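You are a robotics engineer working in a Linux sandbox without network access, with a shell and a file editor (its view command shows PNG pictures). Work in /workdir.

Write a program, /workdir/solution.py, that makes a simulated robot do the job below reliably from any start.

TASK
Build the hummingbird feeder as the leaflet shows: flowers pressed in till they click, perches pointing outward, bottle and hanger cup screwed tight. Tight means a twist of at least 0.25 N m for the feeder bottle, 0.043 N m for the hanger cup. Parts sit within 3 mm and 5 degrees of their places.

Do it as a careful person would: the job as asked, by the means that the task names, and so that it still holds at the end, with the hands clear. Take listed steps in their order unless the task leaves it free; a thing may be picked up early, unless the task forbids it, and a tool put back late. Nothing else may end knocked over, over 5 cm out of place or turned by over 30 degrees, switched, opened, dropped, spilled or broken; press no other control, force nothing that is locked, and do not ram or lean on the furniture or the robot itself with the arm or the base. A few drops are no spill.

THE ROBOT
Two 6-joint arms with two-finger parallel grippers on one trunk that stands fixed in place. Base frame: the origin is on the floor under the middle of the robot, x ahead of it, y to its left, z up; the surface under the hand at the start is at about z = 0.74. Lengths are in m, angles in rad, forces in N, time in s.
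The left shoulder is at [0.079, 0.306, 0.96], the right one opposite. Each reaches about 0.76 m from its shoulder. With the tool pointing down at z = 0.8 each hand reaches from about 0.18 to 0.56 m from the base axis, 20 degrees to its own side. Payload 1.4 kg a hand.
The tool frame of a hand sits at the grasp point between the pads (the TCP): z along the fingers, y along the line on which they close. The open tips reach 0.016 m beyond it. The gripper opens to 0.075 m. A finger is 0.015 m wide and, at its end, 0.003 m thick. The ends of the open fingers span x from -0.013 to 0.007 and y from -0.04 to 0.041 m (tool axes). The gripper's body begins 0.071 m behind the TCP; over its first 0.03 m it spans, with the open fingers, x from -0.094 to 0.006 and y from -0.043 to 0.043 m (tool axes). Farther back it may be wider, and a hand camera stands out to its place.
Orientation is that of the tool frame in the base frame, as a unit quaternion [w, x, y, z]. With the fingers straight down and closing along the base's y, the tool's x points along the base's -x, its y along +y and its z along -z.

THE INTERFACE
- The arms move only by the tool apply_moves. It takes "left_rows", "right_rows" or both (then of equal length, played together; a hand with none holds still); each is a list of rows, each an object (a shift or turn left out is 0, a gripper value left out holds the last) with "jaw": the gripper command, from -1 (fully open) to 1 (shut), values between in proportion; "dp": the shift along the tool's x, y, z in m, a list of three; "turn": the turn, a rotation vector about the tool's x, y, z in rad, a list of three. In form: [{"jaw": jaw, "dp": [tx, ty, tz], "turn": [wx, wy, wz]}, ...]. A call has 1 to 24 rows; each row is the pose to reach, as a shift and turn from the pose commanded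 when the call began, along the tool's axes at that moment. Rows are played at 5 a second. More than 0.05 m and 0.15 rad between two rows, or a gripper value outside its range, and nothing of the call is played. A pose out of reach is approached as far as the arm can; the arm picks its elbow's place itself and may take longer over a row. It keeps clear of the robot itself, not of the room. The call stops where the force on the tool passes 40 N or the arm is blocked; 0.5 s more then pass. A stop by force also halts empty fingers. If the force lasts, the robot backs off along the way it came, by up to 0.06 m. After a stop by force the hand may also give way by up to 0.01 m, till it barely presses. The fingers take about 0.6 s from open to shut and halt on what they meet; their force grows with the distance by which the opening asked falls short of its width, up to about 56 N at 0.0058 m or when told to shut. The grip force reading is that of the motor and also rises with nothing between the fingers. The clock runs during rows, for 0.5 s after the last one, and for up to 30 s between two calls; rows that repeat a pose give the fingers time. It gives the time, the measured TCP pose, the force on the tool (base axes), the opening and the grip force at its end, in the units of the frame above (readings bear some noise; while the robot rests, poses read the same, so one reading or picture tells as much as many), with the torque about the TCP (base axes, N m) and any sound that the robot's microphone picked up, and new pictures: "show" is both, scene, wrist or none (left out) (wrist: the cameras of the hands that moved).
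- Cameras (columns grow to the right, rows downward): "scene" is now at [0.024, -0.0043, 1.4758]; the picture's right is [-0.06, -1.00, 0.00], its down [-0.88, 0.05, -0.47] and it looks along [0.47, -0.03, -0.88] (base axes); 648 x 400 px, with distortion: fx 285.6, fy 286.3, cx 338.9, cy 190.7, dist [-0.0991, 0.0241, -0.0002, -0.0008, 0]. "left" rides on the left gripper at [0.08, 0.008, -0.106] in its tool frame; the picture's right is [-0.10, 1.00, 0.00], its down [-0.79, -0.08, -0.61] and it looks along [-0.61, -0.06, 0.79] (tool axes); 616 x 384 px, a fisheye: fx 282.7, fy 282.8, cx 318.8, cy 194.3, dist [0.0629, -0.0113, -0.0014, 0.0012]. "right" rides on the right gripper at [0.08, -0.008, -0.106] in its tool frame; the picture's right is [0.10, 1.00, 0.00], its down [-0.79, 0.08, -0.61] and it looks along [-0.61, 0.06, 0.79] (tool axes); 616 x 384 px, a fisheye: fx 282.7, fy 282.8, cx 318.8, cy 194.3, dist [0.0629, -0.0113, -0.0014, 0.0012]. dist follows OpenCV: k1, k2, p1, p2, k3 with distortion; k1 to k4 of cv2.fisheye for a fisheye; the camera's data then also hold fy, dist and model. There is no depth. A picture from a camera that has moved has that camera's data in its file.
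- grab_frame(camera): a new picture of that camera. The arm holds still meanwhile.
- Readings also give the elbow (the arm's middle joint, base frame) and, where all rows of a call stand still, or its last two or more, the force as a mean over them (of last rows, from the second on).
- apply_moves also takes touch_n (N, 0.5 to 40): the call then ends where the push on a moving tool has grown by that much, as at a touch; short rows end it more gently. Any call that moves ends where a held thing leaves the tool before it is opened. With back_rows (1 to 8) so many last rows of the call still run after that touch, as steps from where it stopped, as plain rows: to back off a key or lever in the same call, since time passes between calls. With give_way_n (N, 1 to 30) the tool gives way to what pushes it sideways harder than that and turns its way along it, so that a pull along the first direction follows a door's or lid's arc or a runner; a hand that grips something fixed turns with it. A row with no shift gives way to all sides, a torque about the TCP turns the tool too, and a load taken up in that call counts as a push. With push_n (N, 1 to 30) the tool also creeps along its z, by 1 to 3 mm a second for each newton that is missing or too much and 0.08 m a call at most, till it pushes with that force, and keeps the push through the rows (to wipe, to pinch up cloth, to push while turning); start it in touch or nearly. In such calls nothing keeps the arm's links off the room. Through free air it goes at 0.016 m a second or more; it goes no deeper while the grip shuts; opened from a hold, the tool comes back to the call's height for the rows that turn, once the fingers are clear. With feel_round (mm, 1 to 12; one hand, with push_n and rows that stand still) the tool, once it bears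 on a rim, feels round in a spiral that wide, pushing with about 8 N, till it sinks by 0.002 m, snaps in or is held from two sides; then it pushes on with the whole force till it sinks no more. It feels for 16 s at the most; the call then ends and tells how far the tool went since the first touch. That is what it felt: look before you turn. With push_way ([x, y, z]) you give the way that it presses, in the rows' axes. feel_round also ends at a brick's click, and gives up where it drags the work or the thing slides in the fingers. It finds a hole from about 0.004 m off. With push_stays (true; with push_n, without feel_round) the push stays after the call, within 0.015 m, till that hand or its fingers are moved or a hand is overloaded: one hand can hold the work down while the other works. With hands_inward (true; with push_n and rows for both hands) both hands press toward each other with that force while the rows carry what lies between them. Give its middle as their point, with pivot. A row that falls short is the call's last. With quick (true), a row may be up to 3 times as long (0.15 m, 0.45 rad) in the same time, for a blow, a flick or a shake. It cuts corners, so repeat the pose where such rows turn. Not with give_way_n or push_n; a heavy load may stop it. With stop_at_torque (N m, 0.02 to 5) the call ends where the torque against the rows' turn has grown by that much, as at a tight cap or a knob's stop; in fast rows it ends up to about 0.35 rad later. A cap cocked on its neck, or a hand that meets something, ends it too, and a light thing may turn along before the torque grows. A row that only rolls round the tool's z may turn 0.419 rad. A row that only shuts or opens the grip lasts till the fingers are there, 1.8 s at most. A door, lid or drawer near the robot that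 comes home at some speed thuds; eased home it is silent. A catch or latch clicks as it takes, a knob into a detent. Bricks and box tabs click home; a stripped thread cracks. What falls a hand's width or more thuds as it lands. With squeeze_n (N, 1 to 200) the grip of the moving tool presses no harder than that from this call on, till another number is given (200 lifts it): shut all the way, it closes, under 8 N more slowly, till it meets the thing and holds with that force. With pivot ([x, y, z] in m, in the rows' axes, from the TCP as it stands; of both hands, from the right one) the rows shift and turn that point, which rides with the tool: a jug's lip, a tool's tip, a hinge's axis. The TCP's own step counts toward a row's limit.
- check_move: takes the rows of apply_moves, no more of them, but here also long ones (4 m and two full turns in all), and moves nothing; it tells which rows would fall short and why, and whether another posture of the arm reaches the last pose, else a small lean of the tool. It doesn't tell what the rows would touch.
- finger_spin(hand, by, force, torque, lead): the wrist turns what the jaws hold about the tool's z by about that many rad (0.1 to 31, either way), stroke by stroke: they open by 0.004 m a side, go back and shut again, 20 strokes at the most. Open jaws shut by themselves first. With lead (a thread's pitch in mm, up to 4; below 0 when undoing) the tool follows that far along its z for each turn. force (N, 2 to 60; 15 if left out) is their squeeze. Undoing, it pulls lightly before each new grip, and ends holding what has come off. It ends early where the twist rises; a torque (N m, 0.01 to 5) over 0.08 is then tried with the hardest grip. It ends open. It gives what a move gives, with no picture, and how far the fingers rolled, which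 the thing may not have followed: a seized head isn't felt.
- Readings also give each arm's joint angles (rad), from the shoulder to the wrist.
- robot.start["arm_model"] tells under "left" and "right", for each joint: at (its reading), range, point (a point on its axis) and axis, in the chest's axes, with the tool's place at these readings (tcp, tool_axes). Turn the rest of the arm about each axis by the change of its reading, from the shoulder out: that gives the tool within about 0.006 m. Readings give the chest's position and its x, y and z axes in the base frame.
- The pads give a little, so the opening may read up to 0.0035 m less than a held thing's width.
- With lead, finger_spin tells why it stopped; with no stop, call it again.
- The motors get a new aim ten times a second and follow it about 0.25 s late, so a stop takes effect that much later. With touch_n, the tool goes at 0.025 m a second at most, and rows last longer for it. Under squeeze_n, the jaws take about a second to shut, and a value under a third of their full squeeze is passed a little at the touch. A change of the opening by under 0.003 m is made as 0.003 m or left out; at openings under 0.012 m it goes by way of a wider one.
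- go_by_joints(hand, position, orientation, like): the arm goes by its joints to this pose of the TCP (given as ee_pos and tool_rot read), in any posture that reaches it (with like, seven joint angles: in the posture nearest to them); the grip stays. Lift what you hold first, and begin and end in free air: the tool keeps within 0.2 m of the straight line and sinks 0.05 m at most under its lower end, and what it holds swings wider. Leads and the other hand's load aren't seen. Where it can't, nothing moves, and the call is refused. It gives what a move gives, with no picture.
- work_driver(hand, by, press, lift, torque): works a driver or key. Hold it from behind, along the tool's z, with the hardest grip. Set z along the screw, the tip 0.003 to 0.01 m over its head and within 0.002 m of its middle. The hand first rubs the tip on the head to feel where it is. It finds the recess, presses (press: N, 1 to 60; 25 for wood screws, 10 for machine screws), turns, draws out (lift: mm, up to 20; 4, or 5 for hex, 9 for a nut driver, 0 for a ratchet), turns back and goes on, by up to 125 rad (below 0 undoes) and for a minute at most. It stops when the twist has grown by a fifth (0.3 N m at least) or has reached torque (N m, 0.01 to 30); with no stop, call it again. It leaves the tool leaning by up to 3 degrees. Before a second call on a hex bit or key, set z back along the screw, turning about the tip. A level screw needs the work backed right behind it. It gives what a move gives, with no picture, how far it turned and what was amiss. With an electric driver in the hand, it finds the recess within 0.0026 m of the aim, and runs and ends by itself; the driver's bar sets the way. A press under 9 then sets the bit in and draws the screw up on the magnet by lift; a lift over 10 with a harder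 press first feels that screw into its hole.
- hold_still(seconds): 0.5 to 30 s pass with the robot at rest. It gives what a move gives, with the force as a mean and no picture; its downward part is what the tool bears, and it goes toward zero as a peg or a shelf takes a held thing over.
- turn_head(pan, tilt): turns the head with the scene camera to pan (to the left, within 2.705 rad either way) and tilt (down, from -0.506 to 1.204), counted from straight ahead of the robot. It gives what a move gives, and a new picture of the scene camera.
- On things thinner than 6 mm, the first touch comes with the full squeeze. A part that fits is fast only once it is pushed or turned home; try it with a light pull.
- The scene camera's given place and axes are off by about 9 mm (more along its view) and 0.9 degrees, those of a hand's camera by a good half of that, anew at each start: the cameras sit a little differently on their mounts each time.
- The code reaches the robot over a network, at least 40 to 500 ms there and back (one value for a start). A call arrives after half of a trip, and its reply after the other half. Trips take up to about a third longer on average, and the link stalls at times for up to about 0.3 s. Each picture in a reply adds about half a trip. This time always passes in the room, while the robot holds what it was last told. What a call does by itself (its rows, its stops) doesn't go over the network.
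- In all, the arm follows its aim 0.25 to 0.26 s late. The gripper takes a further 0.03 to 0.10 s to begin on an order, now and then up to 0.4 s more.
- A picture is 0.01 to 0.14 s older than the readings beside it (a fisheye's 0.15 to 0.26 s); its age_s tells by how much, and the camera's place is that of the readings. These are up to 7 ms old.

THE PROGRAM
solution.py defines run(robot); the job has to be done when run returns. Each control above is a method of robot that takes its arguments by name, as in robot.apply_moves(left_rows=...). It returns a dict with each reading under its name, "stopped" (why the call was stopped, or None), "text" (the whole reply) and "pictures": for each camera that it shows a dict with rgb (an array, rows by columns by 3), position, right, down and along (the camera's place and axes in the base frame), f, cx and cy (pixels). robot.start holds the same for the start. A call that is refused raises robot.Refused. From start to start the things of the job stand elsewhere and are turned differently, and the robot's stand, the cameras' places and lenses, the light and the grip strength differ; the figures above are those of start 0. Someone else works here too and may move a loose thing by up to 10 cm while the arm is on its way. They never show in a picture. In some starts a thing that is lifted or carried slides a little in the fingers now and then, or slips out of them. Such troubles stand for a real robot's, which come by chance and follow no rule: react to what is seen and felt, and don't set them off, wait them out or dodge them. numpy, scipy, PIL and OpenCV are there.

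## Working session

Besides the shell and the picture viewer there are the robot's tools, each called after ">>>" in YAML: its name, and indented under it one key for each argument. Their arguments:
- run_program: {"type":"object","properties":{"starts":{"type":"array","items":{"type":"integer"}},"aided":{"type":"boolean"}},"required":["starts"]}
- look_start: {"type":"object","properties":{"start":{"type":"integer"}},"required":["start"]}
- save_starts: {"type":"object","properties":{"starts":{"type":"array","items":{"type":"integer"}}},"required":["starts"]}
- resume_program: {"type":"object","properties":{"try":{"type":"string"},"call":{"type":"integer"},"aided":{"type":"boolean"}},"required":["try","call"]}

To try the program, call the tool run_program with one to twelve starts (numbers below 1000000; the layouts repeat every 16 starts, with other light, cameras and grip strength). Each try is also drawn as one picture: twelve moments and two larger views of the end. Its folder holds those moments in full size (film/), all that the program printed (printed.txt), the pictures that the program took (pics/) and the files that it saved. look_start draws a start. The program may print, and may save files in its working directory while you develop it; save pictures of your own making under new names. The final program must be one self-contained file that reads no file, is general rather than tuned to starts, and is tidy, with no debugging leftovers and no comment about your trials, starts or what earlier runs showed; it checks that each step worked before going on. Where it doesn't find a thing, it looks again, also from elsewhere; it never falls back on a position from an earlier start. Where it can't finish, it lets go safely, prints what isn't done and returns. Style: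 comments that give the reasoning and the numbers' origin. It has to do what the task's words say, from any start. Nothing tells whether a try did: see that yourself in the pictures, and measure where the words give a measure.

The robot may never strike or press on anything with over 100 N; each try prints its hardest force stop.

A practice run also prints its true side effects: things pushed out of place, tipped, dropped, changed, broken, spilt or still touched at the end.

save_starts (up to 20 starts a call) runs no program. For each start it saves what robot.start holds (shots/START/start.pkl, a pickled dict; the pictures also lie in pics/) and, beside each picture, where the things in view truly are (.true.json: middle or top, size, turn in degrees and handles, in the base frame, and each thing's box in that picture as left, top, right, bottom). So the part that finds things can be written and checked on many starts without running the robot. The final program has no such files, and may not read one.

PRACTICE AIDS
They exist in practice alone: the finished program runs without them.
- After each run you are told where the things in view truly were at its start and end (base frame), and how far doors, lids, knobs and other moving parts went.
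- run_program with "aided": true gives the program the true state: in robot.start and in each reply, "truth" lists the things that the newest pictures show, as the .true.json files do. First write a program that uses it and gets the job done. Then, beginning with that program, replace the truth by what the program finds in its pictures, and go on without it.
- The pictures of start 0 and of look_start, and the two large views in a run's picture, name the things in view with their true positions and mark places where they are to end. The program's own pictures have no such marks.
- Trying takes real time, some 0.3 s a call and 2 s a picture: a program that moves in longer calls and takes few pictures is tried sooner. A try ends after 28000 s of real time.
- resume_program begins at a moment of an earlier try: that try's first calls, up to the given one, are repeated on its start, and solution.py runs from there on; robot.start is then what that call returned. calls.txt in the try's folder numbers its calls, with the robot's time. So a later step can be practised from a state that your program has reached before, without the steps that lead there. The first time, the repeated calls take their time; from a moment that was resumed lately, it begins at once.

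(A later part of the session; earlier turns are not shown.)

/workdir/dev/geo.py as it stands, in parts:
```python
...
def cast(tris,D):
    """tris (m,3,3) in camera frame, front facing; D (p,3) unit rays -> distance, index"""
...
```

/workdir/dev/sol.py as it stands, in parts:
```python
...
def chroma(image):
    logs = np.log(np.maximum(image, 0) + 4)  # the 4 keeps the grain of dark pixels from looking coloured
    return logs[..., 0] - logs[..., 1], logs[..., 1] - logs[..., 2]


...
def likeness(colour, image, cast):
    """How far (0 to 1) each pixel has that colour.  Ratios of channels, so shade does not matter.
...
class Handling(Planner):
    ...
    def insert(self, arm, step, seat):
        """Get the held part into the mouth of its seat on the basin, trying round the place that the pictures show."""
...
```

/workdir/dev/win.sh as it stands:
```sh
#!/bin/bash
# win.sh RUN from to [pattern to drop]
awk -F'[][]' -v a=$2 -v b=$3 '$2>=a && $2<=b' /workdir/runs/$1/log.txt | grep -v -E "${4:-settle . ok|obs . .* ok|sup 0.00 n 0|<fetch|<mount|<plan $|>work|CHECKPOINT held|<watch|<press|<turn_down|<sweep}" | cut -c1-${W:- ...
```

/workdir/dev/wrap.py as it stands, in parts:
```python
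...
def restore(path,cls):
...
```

```bash
cd /workdir/dev; cat src/87_sliding.py src/88_screwing.py src/90_job.py
```

```text
# ---------------------------------------------------------------- sliding the basin

SHOULDERS = np.array([[0.06, 0.3], [0.06, -0.3]])
PERCH_SEATS = turn(Z, THIRDS) @ shift(SOCKET_CIRCLE * MM, 0, 0.0034)
# Where the perches will be, and the fingers that set them.
APRON = apply(PERCH_SEATS, np.array([[33, -21, 25], [33, 0, 25], [33, 21, 25], [0, -20, 25], [0, 20, 25]]) * MM).reshape(-1, 3)


class Sliding(Handling):
    """The basin is slid by one of its sockets to where the hands can work on it."""

    shunned = ()  # its poses at which the work has failed again and again

    def unease(self, poses, reach, apron):
        """A cost for each place of the basin: 1 for each cm by which the nearer arm is farther off than reach."""
        radii = np.sort(np.linalg.norm(poses[:, None, :2, 3] - SHOULDERS, axis=2), 1)
        costs = 100 * np.maximum(radii[:, 0] - reach, 0) + 20 * np.maximum(radii[:, 1] - reach - 0.07, 0)
        costs += 100 * np.maximum(max(self.edge + 0.08, DECK[0] + 0.175) - poses[:, 0, 3], 0) ** 0.7
        for pose in self.shunned:
            costs += 5 * ramp(np.linalg.norm(poses[:, :3, 3] - pose[:3, 3], axis=1) / 0.06 + angle_between(poses, pose) / 0.8, 1, 0)
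        if apron:
            costs += 8 * ramp(self.clearance(apply(poses, APRON), 0.0, self.family(self.basin), 0.03, False), 0.03, 0)
        return costs

    def slide_path(self, target):
        """The basin's poses straight to a target, or None if it would touch something on the way."""
        start = self.basin.pose()
        way, yaw = target[:3, 3] - start[:3, 3], to_twist(inverse(start) @ target)[5]
        shares = eased(int((np.linalg.norm(way) + 0.1 * abs(yaw)) / 0.008) + 3)
        poses = shift(*(shares[:, None] * way).T) @ start @ turn(Z, shares * yaw)
        points = np.vstack([apply(local, shape.skin(8 * MM)[0]) for shape, local in self.members(self.basin)])
        points = points[np.hypot(points[:, 0], points[:, 1]) > 0.052]
        gap = self.clearance(apply(poses[::2], points), 0.0, self.family(self.basin), table=False)
        return poses if gap.min() > min(0.012, gap[0] - 2 * MM) and gap[-1] > 0.012 else None

    def plan_slide(self, reach, apron):
        """The best slide that is worth its trouble, as the pick and the basin's poses; or None."""
        start, steps = self.basin.pose(), np.arange(-12, 13) * 0.02
        targets = combos(shift(steps[:18]), shift(y=steps), start, turn(Z, np.array([0, -25, 25, -50, 50]) * DEG))
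        costs = (self.unease(targets, reach, apron) + np.linalg.norm(targets[:, :3, 3] - start[:3, 3], axis=1) / 0.06
                 + angle_between(targets, start))
        worth = np.flatnonzero(costs < self.unease(start[None], reach, apron)[0] - 1.5)
        picks = self.all_picks([self.basin])[:30] if len(worth) else []
        for index in worth[np.argsort(costs[worth])][:600]:
            poses = self.slide_path(targets[index])
            for pick in picks if poses is not None else ():
                hands = np.concatenate([poses[::3] @ pick.grip, along(poses[-1] @ pick.grip, [0, BACK])])
                if self.hand_clearance(pick.arm, pick.arm.solve(hands)[None], np.array([pick.opening]), self.family(self.basin))[0] > 4 * MM:
                    return pick, poses

    def bring_near(self, reach, apron):
        """Slide the basin, in up to three legs, while that gains anything."""
        for _ in range(3):
            slide = self.plan_slide(reach, apron)
            if slide is None:
                return
            pick, poses = slide
            arm = pick.arm
            self.park(self.other(arm))
            self.grasp(pick)
            grip = inverse(self.basin.pose()) @ arm.pose()
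            try:
                arm.follow(arm.solve_near(poses @ grip))
            finally:
                self.basin.stand(arm.pose() @ inverse(grip), 4 * MM)
            self.open_up(arm)
            self.back_off(arm)
            self.sight(arm, self.basin)
# ---------------------------------------------------------------- screwing

# Nothing but the table's friction holds the basin: it turns along at about 0.025 N m for each N that the hand
# pushes down.  So the push sets the twist, and no thread can be overdone.
RUNNING_PUSH = 7
SEATED = 0.1  # N m over the free-running twist: half of what that push allows, and four times the reading's noise
CHUNK, NUDGE = 22.5 * DEG, 9 * DEG  # the turns between two readings while the part runs down, and once it is seated


class Screwing(Sliding):
    """The hand turns about the thread's true axis, which the robot's own spin would miss by some degrees."""

    def on_axis(self, headings, height):
        """Hand poses straight over the basin's middle, at a height over its foot."""
        basin = self.basin.pose()
        return basin @ shift(z=height) @ turn(Z, headings - heading(basin)) @ DOWN

    def height_of(self, arm):
        return (inverse(self.basin.pose()) @ arm.pose())[2, 3]

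    def sweep(self, arm, height):
        """How far the hand can turn from where it is: clockwise, and back."""
        angles = np.arange(-48, 49) * 5 * DEG
        postures = arm.solve(self.on_axis(heading(arm.pose() @ DOWN) + angles, height))
        good = self.hand_clearance(arm, postures[:, None], np.full(len(angles), FULL_OPENING), self.family(self.basin)) > 5 * MM
        good[48] = True
        breaks = np.cumsum(~good)
        run = angles[good & (breaks == breaks[48])]
        return -run[0], run[-1]

    def swing(self, arm, angle, height):
        """The postures for a turn on the axis, clockwise, at up to 0.13 rad a row."""
        headings = heading(arm.pose() @ DOWN) - angle * eased(int(abs(angle) / 0.09) + 2)
        return arm.solve_near(self.on_axis(headings, height))

    def turn_down(self, arm, angle, push):
        """Turn the gripped part while pushing it down; gives how far the hand has turned."""
        before, postures = arm.pose(), self.swing(arm, angle, self.height_of(arm))
        aims = arm.leading(postures) + arm.winding(np.vstack([postures, postures[-1:]]), before[:3, 3], -push * Z)
        arm.play(arm.spaced(aims))
        return to_twist(inverse(before) @ arm.pose())[5]

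    def regrip(self, arm, thing, step):
        """Open, turn back as far as the arm can, and shut again."""
        thread, width = step.thread, arm.span
        arm.relax()
        arm.set_jaw(width + 20 * MM)
        back = (self.sweep(arm, thread.grip)[1] + 1e-6) // thread.facet * thread.facet
        if back == 0:
            raise Failed(f"the {arm.side} arm has no room to turn the {thing.kind.name}")
        goal = heading(arm.pose() @ DOWN) + back
        arm.follow(self.swing(arm, -back, thread.grip))
        self.observe(arm.view(), self.basin)
        arm.settle(np.eye(4), self.on_axis(goal, thread.grip), FOR_GRIP)
        self.close_on(arm, thing, width)

    def screw(self, arm, thing, step):
        """Run a part down its thread, which has caught as it was set on, and tighten it.

        Tells whether that took about as many turns as the thread has.
        """
        thread, twists, firm, room = step.thread, [0.03] * 5, 0, None
        while thing.turned < (thread.turns + 1.5) * 2 * np.pi:
            # Past the thread's length the basin must be turning along unfelt, on a slick spot.
            push = thread.pushes[firm - 1] if firm else RUNNING_PUSH * (1 + ramp(thing.turned / (2 * np.pi) - thread.turns, 0.1, 0.4))
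            if room is None:
                room = self.sweep(arm, self.height_of(arm))[0]
                arm.press(arm.pose()[:3, 3], -push * Z)
            if room < NUDGE:
                self.regrip(arm, thing, step)
                room = None
                continue
            angle = min(room, NUDGE if firm else CHUNK)
            if firm:
                arm.set_jaw(0, squeeze_n=thread.squeeze)
                arm.press(arm.pose()[:3, 3], -push * Z)
            turned, room = self.turn_down(arm, angle, push), room - angle
            if not arm.gripping():
                raise Failed(f"the {thing.kind.name} has slipped out of the fingers")
            rise = arm.twist - np.median(twists)
            if firm and rise > thread.twist:
                thing.loosen(spread((0, 0, thread.pitch * thread.turns / 3), 0))
                return thing.turned > 0.75 * thread.turns * 2 * np.pi
            firm = firm + 1 if rise > SEATED else 0
            if firm > len(thread.pushes):
                break
            if not firm:
                twists.append(arm.twist)
                thing.turned += turned
                height = thread.pitch * max(thread.turns - thing.turned / (2 * np.pi), 0)
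                pose = self.basin.pose() @ step.seats[0] @ shift(z=height) @ turn(Z, heading(thing.value) - turned)
                thing.put(self.basin, pose, step.play, SLACK_MOUNTED)
        raise Failed(f"the {thing.kind.name} does not get tight")


# ---------------------------------------------------------------- the job

# One part to mount.  seats: its poses on the basin that are all the same place.  mouth: the height over the seat at
# which the two first meet.  inside: a height that it only gets to in its hole.  play: how freely it then sits.
# pushes (N): they rise till it clicks, if it is to click.
Step = namedtuple("Step", "name kind seats mouth inside play pushes clicks thread", defaults=((), False, None))
# turns, pitch: from where it catches to its seat.  grip: the hand's height over the table.  facet: the turn between
# equal grips.  twist (N m): what is asked, and twice the reading's noise.  pushes, squeeze (N): for tightening.
Thread = namedtuple("Thread", "turns pitch grip facet twist pushes squeeze")

SNUG = spread(0.25 * MM, 0.015)
COVER_STEPS = [Step("cover", COVER, shift(z=0.026) @ turn(Z, THIRDS), 0.0126, 0.0035,
                    spread((0.6 * MM, 0.6 * MM, 0.2 * MM), (0.003, 0.003, 0.015)), [6])]
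FLOWER_STEPS = [Step(f"flower {k + 1}", FLOWER, turn(Z, angle) @ shift(TUBE_CIRCLE * MM, 0, 0.0195) @ turn(Z, circle(12)),
                     0.0127, 0.004, SNUG, [8, 13, 18, 23, 28, 35], True) for k, angle in enumerate(THIRDS)]
PERCH_STEPS = [Step(f"perch {k + 1}", PERCH, seat[None], 0.018, 0.009, spread(0.3 * MM, (0.02, 0.02, 0.04)), [8, 14])
               for k, seat in enumerate(PERCH_SEATS)]
BOTTLE_STEPS = [Step("bottle", BOTTLE, shift(z=0.0228) @ turn(Z, circle(12)), 0.0158, 0.0133, spread(0.3 * MM, 0.005),
                     thread=Thread(2.5, 4.3 * MM, 0.135, 45 * DEG, 0.25 + 0.07, [18, 21, 24, 27], 200))]
CUP_STEPS = [Step("hanger cup", CUP, shift(z=0.1588) @ turn(Z, circle(12)), 0.011, 0.008, SNUG,
                  thread=Thread(3, 1.5 * MM, 0.19, 5 * DEG, 0.043 + 0.07, [7, 9, 11], 20))]
# In the leaflet's order, each with how near to a shoulder the basin should stand, and whether it needs room round it.
STAGES = [(COVER_STEPS, 0.48, False), (FLOWER_STEPS, 0.41, True), (PERCH_STEPS, 0.39, True), (BOTTLE_STEPS, 0.41, True), (CUP_STEPS, 0.41, True)]
STEPS = [step for steps, _, _ in STAGES for step in steps]


class Job(Screwing):
    def __init__(self, robot):
        super().__init__(robot)
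        self.done, self.doubted = {}, set()

    def loose(self, kind):
        return [thing for thing in self.things if thing.kind is kind and thing not in self.done.values()]

    def seat_of(self, thing, step):
        """The nearest of a step's seats; where any turn will do, turned as the part is."""
        pose = inverse(self.basin.pose()) @ thing.pose()
        seat = step.seats[angle_between(step.seats, pose).argmin()]
        return self.basin.pose() @ (seat @ turn(Z, heading(inverse(seat) @ pose)) if len(step.seats) > 3 else seat)

    def off_seat(self, thing, step):
        """How a part lies from its seat: how far aside, how much higher, how much turned."""
        miss = inverse(self.seat_of(thing, step)) @ thing.pose()
        return np.linalg.norm(miss[:2, 3]), miss[2, 3], angle_between(miss, np.eye(4))

    def in_mouth(self, thing, step):
        aside, height, angle = self.off_seat(thing, step)
        return thing.known and thing.kind is step.kind and aside < 3.5 * MM and height < step.inside and angle < 12 * DEG

    def in_place(self, thing, step):
        """Within the task's 3 mm and, with a degree to spare, its 5 degrees."""
        aside, height, angle = self.off_seat(thing, step)
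        return np.hypot(aside, height) < 3 * MM and angle < 4 * DEG

    def suppose_seated(self, thing, step):
        """Only the next pictures can tell how far down it has gone."""
        thing.put(self.basin, self.seat_of(thing, step), step.play + spread(3 * MM * Z, 0), SLACK_MOUNTED)

    def seen_seated(self, thing, step, watchers, looks=3):
        """Whether a part is seen on its seat, by these arms or else from other sides.  If no look shows it, it is lost."""
        ways, seen = [], False
        while True:
            if self.watch(watchers, thing) == {self.basin, thing}:
                seen = True
                if self.in_place(thing, step):
                    return True
            if len(ways) == looks:
                if not seen:
                    thing.lose()
                return False
            watchers = [self.nearer(thing.middle())]
            self.post(watchers[0], thing.middle(), ways, without=[thing])
            ways.append(unit(thing.middle() - watchers[0].camera.pose()[:3, 3]))

    def search_seats(self, steps):
        """A part that has been lost from sight may be sitting in a seat."""
        for step in steps:
            things = self.loose(step.kind)
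            lost = [thing for thing in things if not thing.known]
            if lost and not any(self.in_mouth(thing, step) for thing in things):
                self.suppose_seated(lost[0], step)
                try:
                    self.seen_seated(lost[0], step, [], 2)
                except Blocked:
                    lost[0].lose()

    def anchor(self):
        """Mounted parts sit at their seats, but for their play: a cover that has shifted must not mislead."""
        for step in STEPS:
            if step.name in self.done:
                thing = self.done[step.name]
                thing.put(self.basin, self.seat_of(thing, step), step.play, SLACK_MOUNTED)
        self.basin.loosen(spread(1 * MM, (0.002, 0.002, 0.02)))

    def leave_on_basin(self, arm, thing):
        """From now on a mishap must not lift the part: the basin would come along."""
        thing.put(self.basin, thing.pose(), spread(1.5 * MM, 0.04), SLACK_MOUNTED)
        arm.held = None

    def recover(self):
        """After a mishap: empty hands, clear of everything, and lost parts marked as such."""
        for arm in self.arms:
            if arm.held and not arm.gripping():
                arm.held.lose()
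                arm.held = None
            elif arm.held and any(self.in_mouth(arm.held, step) for step in STEPS):
                self.leave_on_basin(arm, arm.held)
        for arm in sorted(self.arms, key=lambda arm: arm.held is not None):
            if arm.held:
                if self.room(arm, arm.q[None])[0] < 0.5 * ROOM:
                    self.move_clear(arm, ((0, LIFT), (BACK / 2, LIFT / 2), (0, LIFT / 3)))
                self.lay_down(arm)
            else:
                if arm.jaw == 0:
                    self.open_up(arm)
                if self.room(arm, arm.q[None])[0] < 0.5 * ROOM:
                    self.back_off(arm)

    def fetch(self, steps):
        """Get a part for one of these steps into a hand; gives that arm."""
        things = self.loose(steps[0].kind)
        goals = self.goals(things[0], np.concatenate([step.seats for step in steps]))
        for attempt in range(5):
            pick = self.plan([thing for thing in things if thing.known], goals)
            if pick is None:
                break
            try:
                self.take(pick)
                return pick.arm
            except (Changed, Blocked):
                self.recover()
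            except Failed:
                if pick.thing.parent is None:
                    pick.thing.lose()
                raise
        raise Failed(f"there is no way to take and mount a {steps[0].kind.name}")

    def set_in(self, steps):
        """Get the fingers on a part that is in the mouth of a seat; gives the arm, the part and the step."""
        self.left.heard = self.right.heard = ""
        for thing, step in ((thing, step) for step in steps for thing in self.loose(step.kind)):
            if self.in_mouth(thing, step):  # left there by a mishap
                for pick in self.all_picks([thing]):
                    if thing.kind.grips.mounts[pick.index]:
                        self.grasp(pick)
                        return pick.arm, thing, step
                raise Failed(f"no hand gets at the {thing.kind.name} in its seat")
        thing, seats = self.fetch(steps).held, np.concatenate([step.seats for step in steps])
        for attempt in range(4):
            arm, seat = self.bring(thing, seats)
            step = min(steps, key=lambda step: np.linalg.norm(step.seats[0, :3, 3] - seat[:3, 3]))
            self.anchor()
            try:
                self.insert(arm, step, seat)
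                thing.turned = 0.0
                return arm, thing, step
            except Changed:
                pass
            except Blocked:
                self.park(self.other(arm))
                if attempt and len(seats) > 1:
                    seats = seats[(seats != seat).any((1, 2))]
        raise Failed(f"the {thing.kind.name} cannot be brought to its seat")

    def press_home(self, arm, thing, step):
        """Tells whether the part has clicked."""
        pose, seat = thing.pose(), self.seat_of(thing, step)
        square = pose @ turn(Z, heading(inverse(pose) @ seat)) @ inverse(pose)  # a peg that is turned in its socket jams
        arm.glide(shift(z=min(seat[2, 3] - pose[2, 3], 0)) @ square @ arm.pose(), 0.003)
        for push in step.pushes:
            if "snap" in arm.heard:
                break
            if push > thing.kind.squeeze:  # the pads hold about as much as they squeeze
                arm.set_jaw(0, squeeze_n=50)
            arm.press(thing.middle(), -push * Z)
        return "snap" in arm.heard

    def mount(self, steps):
        arm, thing, step = self.set_in(steps)
        self.leave_on_basin(arm, thing)
        # The aims lead far ahead of a pushing hand, and the robot would refuse those that come near its other arm.
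        self.park(self.other(arm))
        fast = self.screw(arm, thing, step) if step.thread else self.press_home(arm, thing, step)
        self.open_up(arm)
        self.back_off(arm)
        self.suppose_seated(thing, step)
        if fast:  # a click, or the twist at the thread's end, tells more than any picture
            self.watch([arm], thing)
        else:
            if not self.seen_seated(thing, step, [arm]):
                raise Failed(f"the {thing.kind.name} is not on its seat")
            if step.clicks and step.name not in self.doubted:
                self.doubted.add(step.name)
                raise Failed(f"the {thing.kind.name} has not clicked")
        self.done[step.name] = thing

    def work_through(self, steps, reach, apron):
        """These steps, in any order among themselves."""
        mishaps, ready = 0, False
        while True:
            left = [step for step in steps if step.name not in self.done]
            if not left:
                return
            try:
                if not ready:
                    self.recover()
                    self.search_seats(left if mishaps else ())
                    self.search()
                    self.bring_near(reach, apron)
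                    ready = True
                self.mount(left)
                mishaps, self.shunned = 0, ()
            except Failed as mishap:
                print(f"Trying again: {mishap}.")
                mishaps, ready = mishaps + 1, False
                if mishaps == 12:
                    raise
                if mishaps % 3 == 0:
                    self.shunned += (self.basin.pose(),)

    def check_perches(self):
        """They alone sit loosely, so they may have come out since."""
        self.anchor()
        for step in PERCH_STEPS:
            with suppress(Blocked):  # it was seen on its seat before
                if not self.seen_seated(self.done[step.name], step, []):
                    del self.done[step.name]

    def build(self):
        self.calibrate()
        for stage in STAGES:
            self.work_through(*stage)
        self.check_perches()
        self.work_through(*STAGES[2])

    def stand_clear(self):
        for _ in range(3):
            try:
                self.recover()
                return self.park(*self.arms)
            except Failed as mishap:
                print(f"Trying again: {mishap}.")


def run(robot):
    job = Job(robot)
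    try:
        job.build()
    except Failed as mishap:
        print(f"Giving up: {mishap}.")
    job.stand_clear()
    undone = [step.name for step in STEPS if step.name not in job.done]
    print("Not done: " + ", ".join(undone) + "." if undone else "The feeder is built.")
```

```bash
cd /workdir/dev; cp -r src /workdir/tmp/src_047; cat wrap.py; cat ed.py; cat zoom.py; cat ov.py; cat t7.py; W=170 sh win.sh 047_start81 300 340
```

```text
"""dev wrapper: logging, overlays, checkpoints"""
import sys,os,time,pickle,traceback,importlib
sys.path.insert(0,'/workdir/dev')
import build, numpy as np, cv2
import sol
from sol import *
np.set_printoptions(precision=3,suppress=True,linewidth=200)
LOG=open('log.txt','a')
TIM=open('times.txt','a')
def log(*a): print(*a,file=LOG,flush=True)
class Proxy:
    def __init__(s,r): s.r=r;s.n=0;s.start=r.start;s.Refused=r.Refused;s.last=r.start;s.t=0
    def __getattr__(s,k):
        f=getattr(s.r,k)
        def g(**kw):
            s.n+=1;t0=time.time();ts=s.t
            try: r=f(**kw)
            except s.r.Refused as e:
                log(f'[{s.n}] REFUSED',k,e);raise
            if 'time_s' in r: s.t=r['time_s'];s.last=r
            print(s.n,k,len(kw.get('left_rows',kw.get('right_rows',()))),'%.2f %.2f %.1f'%(s.t-ts,time.time()-t0,t0),'/'.join(reversed([fr.name for fr in traceback.extract_stack() if fr.filename.endswith('sol.py')])),file=TIM,flush=True)
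            extra=[l for l in r.get('text','').split('\n') if l and not l.startswith(('time_s','left_','right_','stops so far','chest','head pan','left joints','right joints'))]
            if k!='grab_frame' and not (k=='check_move' and 'short' not in r['text']) and (extra or r.get('stopped')): log(f'[{s.n}] {k}:',' | '.join(extra)[:400])
            return r
        return g
P=None;JOB=None
def overlay(view,bodies_own,others,z=None,size=330):
    U=[view.project(view.outline(sh,p,others+bodies_own)[0]) for sh,p in bodies_own]
    U=np.vstack(U)
    if len(U)<3: U=np.array([[0,0],[600,380.]])
    c=(U.min(0)+U.max(0))/2;h=max(np.ptp(U,axis=0).max()/2+14,25);z=size/2/h
    M=np.array([[z,0,size/2-z*c[0]],[0,z,size/2-z*c[1]]])
    im=cv2.warpAffine(np.clip(view.image*1.25,0,255).astype(np.uint8)[:,:,::-1],M,(size,size),flags=cv2.INTER_CUBIC)
    for p in (U@M[:,:2].T+M[:,2]).round().astype(int): cv2.circle(im,tuple(p.tolist()),0,(255,255,0),2 if z>2.5 else 1)
    return im
def save(name,im,text=''):
    os.makedirs('ov',exist_ok=True);cv2.putText(im,f'{name} {text}',(3,12),0,.42,(255,255,255),1);cv2.imwrite(f'ov/{name}.jpg',im)
def nm(t): return t.kind.name.split()[-1 if t.kind is CUP else 0]+(str(JOB.things.index(t)) if t.kind in(FLOWER,PERCH) else 'B' if t.kind.colour==BOARD else '')
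def ps(M): return '(%.1f %.1f %.1f | yaw %.1f tilt %.1f)'%(*(M[:3,3]*1e3-[0,0,740]),np.degrees(np.arctan2(M[1,0],M[0,0])),np.degrees(np.arccos(np.clip(M[2,2],-1,1))))
def tw(t): return '[%.1f %.1f %.1f mm %.1f %.1f %.1f deg]'%(*(t[:3]*1e3),*np.degrees(t[3:]))
FITS=[]
_fi=Fit.__init__
def fi(s,*a): _fi(s,*a);FITS.append(s)
Fit.__init__=fi
def cam(view): return 'S' if view.camera is JOB.head else 'L' if view.camera is JOB.left.camera else 'R'
_ob=Scene.observe
def ob(s,view,thing,reach=0.13):
    FITS.clear();before=inverse(view.camera.pose())@thing.pose();v0=thing.value;t=time.time()
    ok=_ob(s,view,thing,reach)
    after=inverse(view.camera.pose())@thing.pose();d=to_twist(inverse(before)@after)
    sup=' '.join('%.2f'%f.support for f in FITS)
    log(f'[{P.n}] obs {cam(view)} {nm(thing)} {"ok" if ok else "NO"} sup {sup} n {FITS[0].count[1]:.0f} rel {tw(d)} own {np.linalg.norm(v0[:3,3]-thing.value[:3,3])*1e3:.1f} {time.time()-t:.1f}s')
    if reach or not ok:
        fam=s.family(thing);save(f'{P.n:04d}{cam(view)}_{nm(thing)}',overlay(view,[(m.shape,m.pose()) for m in fam],s.bodies(fam)),('ok ' if ok else 'NO ')+'%.2f'%max(f.support for f in FITS))
    return ok
Scene.observe=ob
_sf=Scene.see_fingers
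def sf(s,arm,view):
    FITS.clear();b=arm.camera.value;ok=_sf(s,arm,view)
    log(f'[{P.n}] fingers {cam(view)} sup {max(f.support for f in FITS):.2f} cam {tw(to_twist(inverse(b)@arm.camera.value))}')
    save(f'{P.n:04d}{cam(view)}_fingers',overlay(view,[(fingers_shape(arm.width),arm.pose())],[]));return ok
Scene.see_fingers=sf
J=[]
_ju=Scene.judge
def ju(s,*a):
    r=_ju(s,*a);J.append(r[0]);return r
Scene.judge=ju
_id=Scene.identify
def idn(s,views,place,things):
    J.clear();t=time.time();th=_id(s,views,place,things)
    log(f'[{P.n}] IDENT at {place[:2]} ->',nm(th)+ps(th.pose()) if th else None,np.round(sorted(J)[::-1][:6],2),f'{time.time()-t:.1f}s')
    for k,v in enumerate(views):
        if th: save(f'{P.n:04d}id{k}_{nm(th)}',overlay(v,[(th.shape,th.pose())],s.bodies([th])),'%.2f'%max(J))
        else: save(f'{P.n:04d}id{k}_none',overlay(v,[(things[0].shape,shift(*place))],[]),'%.2f'%max(J))
    return th
Scene.identify=idn
REC=open('rec.pkl','ab')
_up=Scene.update
def up(s,view,nodes,fit):
    if view.camera is not s.head:
        arm=s.left if view.camera is s.left.camera else s.right;own=adjoint(fit.measured[0]);H=own.T@fit.terms[0][0]@own
        pickle.dump(dict(n=P.n,side=arm.side,q=arm.q,aim=arm.aim,play=arm.joints.play,width=arm.width,thing=nm(nodes[0]) if isinstance(nodes[0],Thing) else 'fingers',
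            rel=inverse(view.pose)@fit.pose,H=H,sup=fit.support,world=fit.pose,mount=arm.camera.value,parent=nodes[0].parent is not None),REC);REC.flush()
    _up(s,view,nodes,fit)
Scene.update=up
_F=Failed.__init__
def finit(s,*a):
    _F(s,*a);log(f'[{P.n if P else 0}] FAILED',*a)
    if JOB is not None and isinstance(P,Proxy): os.makedirs('ck',exist_ok=True);dump()
def dump(): Pk(open(f'ck/{P.n}.pkl','wb')).dump({k:v for k,v in JOB.__dict__.items() if k not in('calibrate','choices')})
Failed.__init__=finit
class Pk(pickle.Pickler):
    def persistent_id(s,o):
        if isinstance(o,Proxy): return 'robot'
        return IDS.get(id(o))
class Un(pickle.Unpickler):
    def persistent_load(s,k): return P if k=='robot' else OBJ[k]
OBJ={k:v for k,v in vars(sol).items() if isinstance(v,Kind) or k.startswith('SLACK')}
OBJ.update({f'B{(i+1)%3}':b for i,b in enumerate(BOARDS)});OBJ.update({k+'.shape':v.shape for k,v in list(OBJ.items()) if isinstance(v,Kind)})
IDS={id(v):k for k,v in OBJ.items()}
def checkpoint(tag):
    os.makedirs('ck',exist_ok=True);dump();log(f'[{P.n}] CHECKPOINT {tag} t={P.t:.0f} cpu={time.process_time():.0f}')
def restore(path,cls):
    global JOB
    JOB=cls.__new__(cls);JOB.__dict__.update(Un(open(path,'rb')).load())
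    for t in JOB.things: t.failed=[f for f in getattr(t,'failed',[]) if isinstance(f,Pick)]
    for a in JOB.arms:
        if not hasattr(a,"force"): a.force=np.zeros(3);a.twist=0.
        if not hasattr(a,"grip"): a.grip=None
    if not hasattr(JOB,'parts'): JOB.parts=JOB.things[:10];JOB.boards=JOB.things[10:]
    if not hasattr(JOB,'mounter'): JOB.mounter=JOB.left
    if not hasattr(JOB,'doubted'): JOB.doubted=set()
    for t in JOB.things: t.turned=getattr(t,'turned',0.)
    return JOB
def begin(robot,cls,resume=None):
    global P,JOB
    P=Proxy(robot)
    if resume:
        P.n=int(os.path.basename(resume)[:-4]);return restore(resume,cls)
    JOB=cls(P);return JOB
def state():
    for t in JOB.things:
        if t.known: log('  ',nm(t),ps(t.pose()),'mid',t.middle())
        else: log('  ',nm(t),'unknown')

_se=Arm.settle
def se(s,held,target,allowed,tries=4):
    n=P.n;m0=to_twist(inverse(s.pose()@held)@target);ok=_se(s,held,target,allowed,tries)
    ok=abs(to_twist(inverse(s.pose()@held)@target)/allowed).max()<1
    log(f'[{P.n}] settle {s.side[0]} {"ok" if ok else "NO"} {P.n-n} {tw(m0)} -> {tw(to_twist(inverse(s.pose()@held)@target))}');return ok
Arm.settle=se
def traced(cls,name,before=None,after=None):
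    f=getattr(cls,name)
    def g(s,*a,**k):
        if before: log(f'[{P.n}] >{name}',before(s,*a,**k))
        r=f(s,*a,**k)
        if after: log(f'[{P.n}] <{name}',after(s,r,*a,**k))
        return r
    setattr(cls,name,g)
def gr(t,k):
    g=t.kind.grips;return f'k{k} w{g.widths[k]*1e3:.0f} at {g.poses[k][:3,3]*1e3} z {g.poses[k][:3,2]}'
traced(Handling,'grasp',lambda s,p:f'{p.arm.side} {nm(p.thing)} {ps(p.thing.pose())} {gr(p.thing,p.index)} open {p.opening*1e3:.0f} tilt {np.degrees(np.arccos(-(p.thing.pose()@p.grip)[2,2])):.0f} c {p.cost:.1f}')
traced(Handling,'take',None,lambda s,r,p:(checkpoint('held0'),f'width {p.arm.width*1e3:.1f} grip off {tw(to_twist(p.thing.value@p.grip))}')[1])
traced(Handling,'hand_over',lambda s,a,k,p:f'{a.side} {gr(a.held,k)} at {ps(a.read_pose(p))}',lambda s,r,a,k,p:f'width {s.other(a).width*1e3:.1f} grip off {tw(to_twist(s.other(a).held.value@s.other(a).held.kind.grips.poses[k]))}')
traced(Handling,'insert',lambda s,a,step,seat:f'{a.side} seat {seat[:3,3]*1e3} basin {ps(s.basin.pose())}')
traced(Handling,'watch',None,lambda s,r,arms,t:f'{len(r)}/{len(arms)} in base {ps(shift(z=.74)@inverse(s.basin.pose())@t.pose())} sd {tw(np.sqrt(np.abs(np.diag(s.doubt(t,s.basin)))))} F {arms and arms[0].force[2]}')
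traced(Arm,'press',None,lambda s,r,p,f:f'{f} z {s.pose()[2,3]*1e3-740:.1f} F {P.last[s.side+"_force"]} w {s.width*1e3:.1f}')
FR=open('fr.pkl','ab')
_pl=Arm.play
def pl(s,aims,**o):
    q0,a0=s.q,s.aim
    try: _pl(s,aims,**o)
    finally: pickle.dump(dict(n=P.n,side=s.side,q0=q0,a0=a0,aims=np.array(aims),q=s.q,held=s.held and s.held.kind.name,F=P.last[s.side+'_force'],M=P.last[s.side+'_moment']),FR);FR.flush()
Arm.play=pl
traced(Handling,'lay_down',lambda s,a:f'{a.side} {nm(a.held)}')
traced(Job,'mount',None,lambda s,r,st:checkpoint('mounted '+list(s.done)[-1]))
traced(Job,'fetch',None,lambda s,r,st:checkpoint('held '+nm(r.held)))
traced(Sliding,'plan_slide',None,lambda s,r,reach,ap:f'{ps(s.basin.pose())} unease {s.unease(s.basin.pose()[None],reach,ap)[0]:.1f} edge {s.edge:.3f} '+(f'-> {ps(r[1][-1])} {s.unease(r[1][-1:],reach,ap)[0]:.1f}' if r else 'none'))

traced(Arm,'take_aim',lambda s:f'{s.side} lag {((s.aim-s.q-s.lead(0))*1e3).round(0)} F {s.force}')
traced(Arm,'load',None,lambda s,r:f'{r}')
traced(Screwing,'sweep',None,lambda s,r,a,h:f'{np.degrees(r)} at {h*1e3:.1f}')
traced(Screwing,'turn_down',None,lambda s,r,a,ang,push:f'{np.degrees(ang):.0f} -> {np.degrees(r):.1f} push {push:.0f} z {s.height_of(a)*1e3:.1f} F {a.force} Mz {a.twist} w {a.width*1e3:.1f}')
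traced(Screwing,'screw',lambda s,a,t,st:(checkpoint('screw '+nm(t)),f'{a.side} basin {ps(s.basin.pose())}')[1],lambda s,r,a,t,st:f'{r} turned {np.degrees(t.turned):.0f}')
traced(Job,'work_through',lambda s,st,*a:(checkpoint('stage '+st[0].name),'')[1])
traced(Planner,'plan',None,lambda s,r,*a:'' if r else 'NONE')
traced(Motion,'route',None,lambda s,r,a,*k:f'{a.side} '+('NONE' if r is None else f'{len(r)}')) if 0 else 0
_ip=Job.in_place
def ip(s,t,st):
    a,h,g=s.off_seat(t,st);log(f'[{P.n}] in_place {st.name} aside {a*1e3:.1f} height {h*1e3:.1f} angle {np.degrees(g):.1f}');return _ip(s,t,st)
Job.in_place=ip
def full(robot,ck=None,first=None):
    t0=time.time();job=begin(robot,Job,ck)
    try:
        try:
            if first: first(job)
            if ck: job.calibrate=lambda:None
            job.build()
        except Failed as m: print('Giving up',m)
        job.__dict__.pop('calibrate',None)
        job.stand_clear()
    except Exception:
        log(traceback.format_exc());print('EXC')
    state();print('undone',[s.name for s in STEPS if s.name not in job.done],f'real {time.time()-t0:.0f} cpu {time.process_time():.0f}')

traced(Handling,'plunge',None,lambda s,r,a,st,seat:f'aim {(seat[:3,3]*1e3).round(1)} at {(s.over(a.held,seat)*1e3).round(1)} mouth {st.mouth*1e3:.1f} F {a.force}')
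def sub(p,a,b):
    p=p if '/' in p else '/workdir/dev/'+p if p.endswith('.py') else __import__('glob').glob(f'/workdir/dev/src/{p}*')[0]
    s=open(p).read();assert s.count(a)==1,(p,s.count(a),a);open(p,'w').write(s.replace(a,b))
def between(p,a,b,new):
    p=p if '/' in p else __import__('glob').glob(f'/workdir/dev/src/{p}*')[0]
    s=open(p).read();i=s.index(a);j=s.index(b,i+1) if b else len(s);open(p,'w').write(s[:i]+new+s[j:])
import sys,glob,cv2,numpy as np
# zoom.py RUN x0 y0 x1 y1 scale call...
run=glob.glob('/workdir/runs/'+sys.argv[1].replace(':','_start')+('' if ':' in sys.argv[1] else '_*'))[0]
x0,y0,x1,y1,z=map(float,sys.argv[2:7]);ims=[]
calls=[int(l.split()[0]) for l in open(run+'/calls.txt') if 'grab_frame' in l or 'turn_head' in l]
fs=sorted((f for f in glob.glob(f'{run}/pics/*.png') if '/000_' not in f),key=lambda f:int(f.split('/')[-1].split('_')[0]));calls=calls[-len(fs):]
for c in sys.argv[7:]:
    f=[f for k,f in zip(calls,fs) if k>=int(c)][0]
    im=cv2.imread(f)[int(y0):int(y1),int(x0):int(x1)];im=(255*(im/255.)**.6).astype(np.uint8)
    im=cv2.resize(im,None,fx=z,fy=z,interpolation=cv2.INTER_CUBIC);cv2.putText(im,c,(3,12),0,.45,(255,255,255),1);ims.append(im)
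cv2.imwrite('/workdir/tmp/a.png',np.hstack(ims))
import sys,glob,cv2,numpy as np
def tile(ims,cols,out):
    h=max(i.shape[0] for i in ims);w=max(i.shape[1] for i in ims)
    ims=[cv2.copyMakeBorder(i,0,h-i.shape[0],0,w-i.shape[1],0) for i in ims]
    while len(ims)%cols: ims.append(np.zeros_like(ims[0]))
    cv2.imwrite(out,np.vstack([np.hstack(ims[i:i+cols]) for i in range(0,len(ims),cols)]))
run=glob.glob('/workdir/runs/'+sys.argv[1].replace(':','_start')+('' if ':' in sys.argv[1] else '_*'))[0];ims=[]
for pat in sys.argv[2:]:
    if pat[0]=='p':
        calls=[int(l.split()[0]) for l in open(run+'/calls.txt') if 'grab_frame' in l or 'turn_head' in l]
        fs=sorted((f for f in glob.glob(f'{run}/pics/*.png') if '/000_' not in f),key=lambda f:int(f.split('/')[-1].split('_')[0]));calls=calls[-len(fs):]
        for f in [f for c,f in zip(calls,fs) if c>=int(pat[1:])][:1]:
            im=cv2.imread(f);cv2.putText(im,f.split('/')[-1],(3,12),0,.45,(255,255,255),1);ims.append(im)
    elif '-' in pat:
        a,b=map(int,pat.split('-'));ims+=[cv2.imread(f) for f in sorted(glob.glob(f'{run}/ov/*')) if a<=int(f.split('/')[-1][:4])<=b]
    else: ims+=[cv2.imread(f) for f in sorted(glob.glob(f'{run}/ov/*{pat}*'))]
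print(len(ims));tile(ims,min(len(ims),4 if ims[0].shape[1]<400 else 2),'/workdir/tmp/a.png')
from wrap import *
import wrap,glob,types
wrap.P=types.SimpleNamespace(n=0,t=0)
def why(job,th):
    g=th.kind.grips;print(nm(th),ps(th.pose()),'mid',th.middle())
    for arm in job.arms:
        poses=th.pose()@g.poses
        Q=arm.solve(np.concatenate([along(poses,[0,.012,BACK]),(shift(z=LIFT)@poses)[:,None]],1));lw=leeway(Q).min(-1);out=[]
        for k in np.flatnonzero(lw>-.0):
            op=min(g.widths[k]+.009,.075);c,r=arm_spheres(arm.joints.frames(Q[k]),op)
            cl=job.clearance(c,r,[th],.02).min();rf=from_refusal(arm,Q[k],op).min(-1)
            out.append((min(rf,cl),rf,cl,lw[k],k))
        for _,rf,cl,l,k in sorted(out,reverse=True)[:4]: print('  ',arm.side,'deck %.0f clear %.1f lee %.2f'%(rf*1e3,cl*1e3,l),gr(th,k),'tool z',poses[k][:3,2],'x',poses[k][:3,0])
if __name__=='__main__':
  for f in sys.argv[1:]:
    job=restore(f,Job);job.wary=.008;print(f,'edge',job.edge)
    for th in job.things[1:10]:
        if th.parent is None and th.known:
            t0=time.time();n=[sum(len(job.picks(a,th,*t)) for a in job.arms) for t in TIERS[:1]]
            for t in TIERS[1:]:
                if n[-1]<2: n.append(sum(len(job.picks(a,th,*t)) for a in job.arms))
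            if len(n)>1: print('%.1fs'%(time.time()-t0),[(round(p.cost,1),p.arm.side,gr(th,p.index),tw(to_twist(inverse(th.kind.grips.poses[p.index])@p.grip))) for p in job.all_picks([th])[:1]])
            print(nm(th),n,end='; ')
            if not sum(n): print();why(job,th)
    print()
[300] CHECKPOINT mounted flower 3 t=503 cpu=76
[300] >grasp left flower8 (451.6 327.9 1.1 | yaw -100.3 tilt 60.7) k388 w25 at [-4.46   2.575 28.92 ] z [ 0.433 -0.25  -0.866] open 41 tilt 31 c 0.5
[305] FAILED the flower is not where it was
[305] >grasp left flower8 (461.2 331.4 -1.8 | yaw -100.3 tilt 58.9) k392 w25 at [-7.725  4.46  25.15 ] z [ 0.75  -0.433 -0.5  ] open 41 tilt 6 c 1.0
[309] FAILED the flower is not where it was
[309] >grasp left flower8 (451.9 324.8 3.7 | yaw -103.8 tilt 59.8) k388 w25 at [-4.46   2.575 28.92 ] z [ 0.433 -0.25  -0.866] open 41 tilt 30 c 0.2
[313] FAILED the flower is not where it was
[313] >grasp left flower8 (459.3 329.0 0.8 | yaw -99.9 tilt 63.1) k392 w25 at [-7.725  4.46  25.15 ] z [ 0.75  -0.433 -0.5  ] open 41 tilt 5 c 0.2
[317] FAILED the flower is not where it was
[317] >grasp left flower8 (452.0 325.8 3.8 | yaw -102.8 tilt 60.7) k388 w25 at [-4.46   2.575 28.92 ] z [ 0.433 -0.25  -0.866] open 41 tilt 31 c 0.2
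[324] FAILED the flower is not where it was
[324] FAILED there is no way to take and mount a flower
[327] <plan_slide (398.3 68.0 0.8 | yaw 2.3 tilt 0.2) unease 0.4 edge 0.249 none
[327] >grasp left flower8 (459.6 330.3 0.0 | yaw -100.1 tilt 59.7) k392 w25 at [-7.725  4.46  25.15 ] z [ 0.75  -0.433 -0.5  ] open 41 tilt 3 c 0.0
[331] FAILED the flower is not where it was
[331] >grasp left flower8 (451.2 325.6 2.5 | yaw -104.4 tilt 58.9) k388 w25 at [-4.46   2.575 28.92 ] z [ 0.433 -0.25  -0.866] open 41 tilt 29 c 0.2
[335] FAILED the flower is not where it was
[335] >grasp left flower8 (462.4 332.1 -1.7 | yaw -100.9 tilt 61.4) k392 w25 at [-7.725  4.46  25.15 ] z [ 0.75  -0.433 -0.5  ] open 41 tilt 5 c 0.5
[339] FAILED the flower is not where it was
[339] >grasp left flower8 (451.9 325.3 3.8 | yaw -103.8 tilt 59.1) k19 w23 at [-7.283  0.    27.283] z [ 0.707  0.    -0.707] open 32 tilt 25 c 1.6
```

```bash
cd /workdir/dev; python3 zoom.py 047:81 240 80 400 240 3 305 309 313 317; grep -n "obs . flower8" /workdir/runs/047_start81/log.txt | sed -n 1,40p | cut -c1-170
```

```text
31:[83] obs L flower8 ok sup 0.67 n 81 rel [0.1 0.1 -0.1 mm 0.0 -0.3 -0.0 deg] own 0.1 0.0s
56:[121] obs L flower8 ok sup 0.61 n 66 rel [0.4 0.1 -0.3 mm 0.3 -0.2 -0.0 deg] own 0.3 0.1s
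58:[124] obs L flower8 ok sup 0.86 n 86 rel [-0.3 -1.5 0.6 mm -0.1 0.1 0.3 deg] own 1.2 0.1s
115:[199] obs L flower8 NO sup 0.00 0.00 0.38 0.33 0.38 n 85 rel [0.0 0.0 0.0 mm 0.0 0.0 0.0 deg] own 0.0 0.1s
116:[203] obs L flower8 NO sup 0.00 0.00 0.38 0.26 0.38 n 85 rel [0.0 0.0 0.0 mm 0.0 0.0 0.0 deg] own 0.0 0.1s
117:[208] obs L flower8 NO sup 0.00 0.00 0.29 0.31 0.33 n 78 rel [0.0 0.0 0.0 mm 0.0 0.0 0.0 deg] own 0.0 0.1s
121:[211] obs L flower8 NO sup 0.00 0.00 0.00 0.00 0.00 0.00 0.00 0.00 0.00 0.00 0.00 0.00 0.00 0.00 n 75 rel [0.0 0.0 0.0 mm 0.0 0.0 0.0 deg] own 0.0 1.0s
124:[215] obs L flower8 NO sup 0.00 0.00 0.00 0.00 0.00 0.00 0.00 0.00 0.00 0.00 0.00 0.00 0.00 0.00 n 87 rel [0.0 0.0 0.0 mm 0.0 0.0 0.0 deg] own 0.0 0.4s
128:[218] obs L flower8 NO sup 0.00 0.00 0.00 0.00 0.00 0.00 0.00 0.00 0.00 0.00 0.00 0.00 0.00 0.00 n 85 rel [0.0 0.0 0.0 mm 0.0 0.0 0.0 deg] own 0.0 0.5s
131:[222] obs L flower8 NO sup 0.00 0.00 0.00 0.00 0.00 0.00 0.00 0.00 0.00 0.00 0.00 0.00 0.00 0.00 n 68 rel [0.0 0.0 0.0 mm 0.0 0.0 0.0 deg] own 0.0 0.5s
135:[225] obs L flower8 NO sup 0.00 0.00 0.00 0.00 0.00 0.00 0.00 0.00 0.00 0.00 0.00 0.00 0.00 0.00 n 64 rel [0.0 0.0 0.0 mm 0.0 0.0 0.0 deg] own 0.0 0.4s
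138:[229] obs L flower8 NO sup 0.00 0.00 0.00 0.00 0.00 0.00 0.00 0.00 0.00 0.00 0.00 0.00 0.00 0.00 n 80 rel [0.0 0.0 0.0 mm 0.0 0.0 0.0 deg] own 0.0 0.9s
141:[239] obs L flower8 ok sup 0.71 n 80 rel [-0.3 -1.4 -1.3 mm 1.1 1.1 0.7 deg] own 1.5 0.0s
207:[305] obs L flower8 ok sup 0.30 0.86 n 92 rel [0.3 2.4 -10.8 mm -6.7 1.0 -0.9 deg] own 10.7 0.1s
211:[309] obs L flower8 ok sup 0.12 0.17 0.88 n 88 rel [0.4 -1.2 12.8 mm 6.9 -2.3 -1.1 deg] own 12.7 0.1s
215:[313] obs L flower8 ok sup 0.69 0.84 n 91 rel [-1.0 0.8 -9.1 mm -0.1 3.7 0.1 deg] own 9.0 0.0s
219:[317] obs L flower8 ok sup 0.32 0.86 n 87 rel [-0.0 -1.4 8.5 mm -1.8 -1.9 -0.8 deg] own 8.5 0.2s
223:[321] obs L flower8 ok sup 0.87 n 91 rel [-0.4 1.2 -0.8 mm 0.3 -0.3 0.5 deg] own 0.7 0.0s
225:[324] obs L flower8 ok sup 0.77 0.87 n 100 rel [-0.5 0.2 -9.3 mm -2.1 0.1 1.8 deg] own 9.1 0.1s
232:[331] obs L flower8 ok sup 0.07 0.88 n 87 rel [1.9 -2.2 9.6 mm 1.1 -1.3 -2.4 deg] own 10.0 0.1s
236:[335] obs L flower8 ok sup 0.66 0.84 n 91 rel [-1.2 1.6 -13.8 mm -0.2 2.6 0.7 deg] own 13.6 0.1s
240:[339] obs L flower8 ok sup 0.07 0.89 n 87 rel [0.5 -0.8 13.8 mm 1.8 -3.3 0.2 deg] own 13.7 0.1s
244:[343] obs L flower8 ok sup 0.73 0.85 n 93 rel [-0.3 1.2 -1.0 mm -1.0 0.0 -0.3 deg] own 0.6 0.1s
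246:[346] obs L flower8 ok sup 0.80 n 94 rel [-0.3 0.4 -0.2 mm 0.0 -0.2 0.1 deg] own 0.2 0.1s
248:[356] obs L flower8 ok sup 0.76 0.71 n 87 rel [-1.1 -2.3 -1.1 mm -3.6 3.5 -1.5 deg] own 2.8 0.1s
255:[360] obs L flower8 ok sup 0.83 n 89 rel [0.3 -0.3 0.2 mm -0.7 -0.7 -0.4 deg] own 0.5 0.0s
258:[362] obs L flower8 ok sup 0.81 n 89 rel [0.1 -0.1 0.2 mm -0.1 -0.2 -0.2 deg] own 0.2 0.1s
263:[368] obs L flower8 ok sup 0.77 0.74 n 90 rel [-0.1 -0.0 0.2 mm 0.0 0.1 -0.1 deg] own 0.2 0.1s
269:[375] obs L flower8 ok sup 0.84 n 90 rel [0.0 -0.0 -0.1 mm -0.1 0.0 0.1 deg] own 0.1 0.0s
```

View /workdir/tmp/a.png

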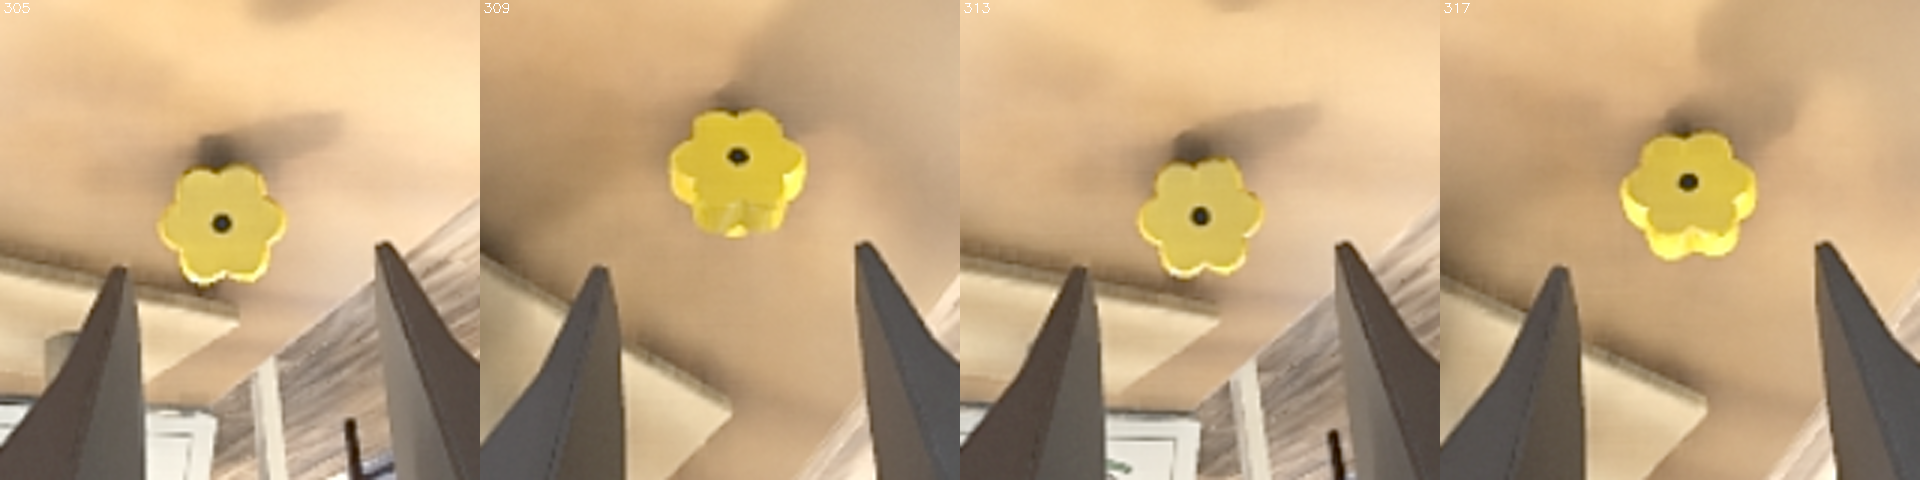

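```bash
cd /workdir/tmp/m; cat > ../y1.py <<'E'
import sys,glob,cv2,numpy as np
sys.path.insert(0,'/workdir/dev')
from t7 import *
run='/workdir/runs/047_start81'
calls=[int(l.split()[0]) for l in open(run+'/calls.txt') if 'grab_frame' in l or 'turn_head' in l]
fs=sorted((f for f in glob.glob(f'{run}/pics/*.png') if '/000_' not in f),key=lambda f:int(f.split('/')[-1].split('_')[0]));calls=calls[-len(fs):]
job=restore(run+'/ck/305.pkl',Job);print(job.left.cast)
for c,x,y0,y1 in ((305,309,166,180),(309,303,138,152),(317,320,156,172)):
    f=[f for k,f in zip(calls,fs) if k>=c][0];im=cv2.GaussianBlur(cv2.imread(f)[:,:,::-1].astype(np.float32),(0,0),.6)
    s=im[y0:y1,x] if c!=309 else im[137,298:312]
    a,b=chroma(s);print(c,f);print(np.c_[s.round(),a-job.left.cast[0],b-job.left.cast[1],likeness(YELLOW,s,job.left.cast)])
E
OMP_NUM_THREADS=1 python3 ../y1.py
```

```text
[-0.026  0.   ]
305 /workdir/runs/047_start81/pics/345_left.png
[[212.    173.     46.      0.225   1.259   1.   ]
 [212.    173.     46.      0.225   1.255   1.   ]
 [211.    173.     46.      0.225   1.266   1.   ]
 [209.    171.     44.      0.224   1.29    1.   ]
 [204.    166.     40.      0.224   1.342   1.   ]
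 [203.    170.     46.      0.199   1.239   1.   ]
 [226.    203.     87.      0.134   0.817   0.605]
 [235.    226.    130.      0.064   0.537   0.223]
 [166.    145.     74.      0.159   0.651   0.259]
 [ 98.     72.     28.      0.315   0.881   0.393]
 [ 71.     47.     20.      0.411   0.759   0.   ]
 [ 69.     47.     27.      0.387   0.505   0.   ]
 [ 72.     50.     29.      0.376   0.48    0.   ]
 [ 79.     56.     31.      0.364   0.523   0.   ]]
309 /workdir/runs/047_start81/pics/350_left.png
[[152.    108.     63.      0.357   0.514   0.   ]
 [150.    107.     63.      0.358   0.508   0.   ]
 [148.    105.     61.      0.359   0.512   0.   ]
 [148.    104.     56.      0.364   0.592   0.   ]
 [162.    118.     54.      0.334   0.753   0.125]
 [198.    152.     58.      0.282   0.927   0.536]
 [235.    188.     63.      0.245   1.056   0.837]
 [237.    189.     47.      0.249   1.321   1.   ]
 [223.    176.     34.      0.258   1.567   1.   ]
 [211.    166.     28.      0.262   1.674   1.   ]
 [202.    159.     25.      0.263   1.725   1.   ]
 [195.    153.     22.      0.266   1.799   1.   ]
 [193.    151.     22.      0.267   1.777   1.   ]
 [193.    151.     23.      0.266   1.733   1.   ]]
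317 /workdir/runs/047_start81/pics/359_left.png
[[199.    160.     34.      0.238   1.468   1.   ]
 [222.    187.     47.      0.196   1.321   1.   ]
 [249.    224.     68.      0.13    1.149   1.   ]
 [255.    240.     74.      0.085   1.144   1.   ]
 [255.    246.     76.      0.062   1.145   1.   ]
 [255.    247.     76.      0.059   1.147   1.   ]
 [255.    247.     76.      0.058   1.142   1.   ]
 [255.    247.     83.      0.057   1.058   1.   ]
 [249.    234.     90.      0.087   0.925   0.889]
 [221.    188.     76.      0.184   0.88    0.629]
 [189.    146.     65.      0.28    0.769   0.252]
 [175.    127.     67.      0.337   0.607   0.   ]
 [175.    126.     75.      0.345   0.497   0.   ]
 [175.    126.     77.      0.347   0.47    0.   ]
 [176.    127.     78.      0.348   0.471   0.   ]
 [177.    128.     78.      0.342   0.472   0.   ]]
```

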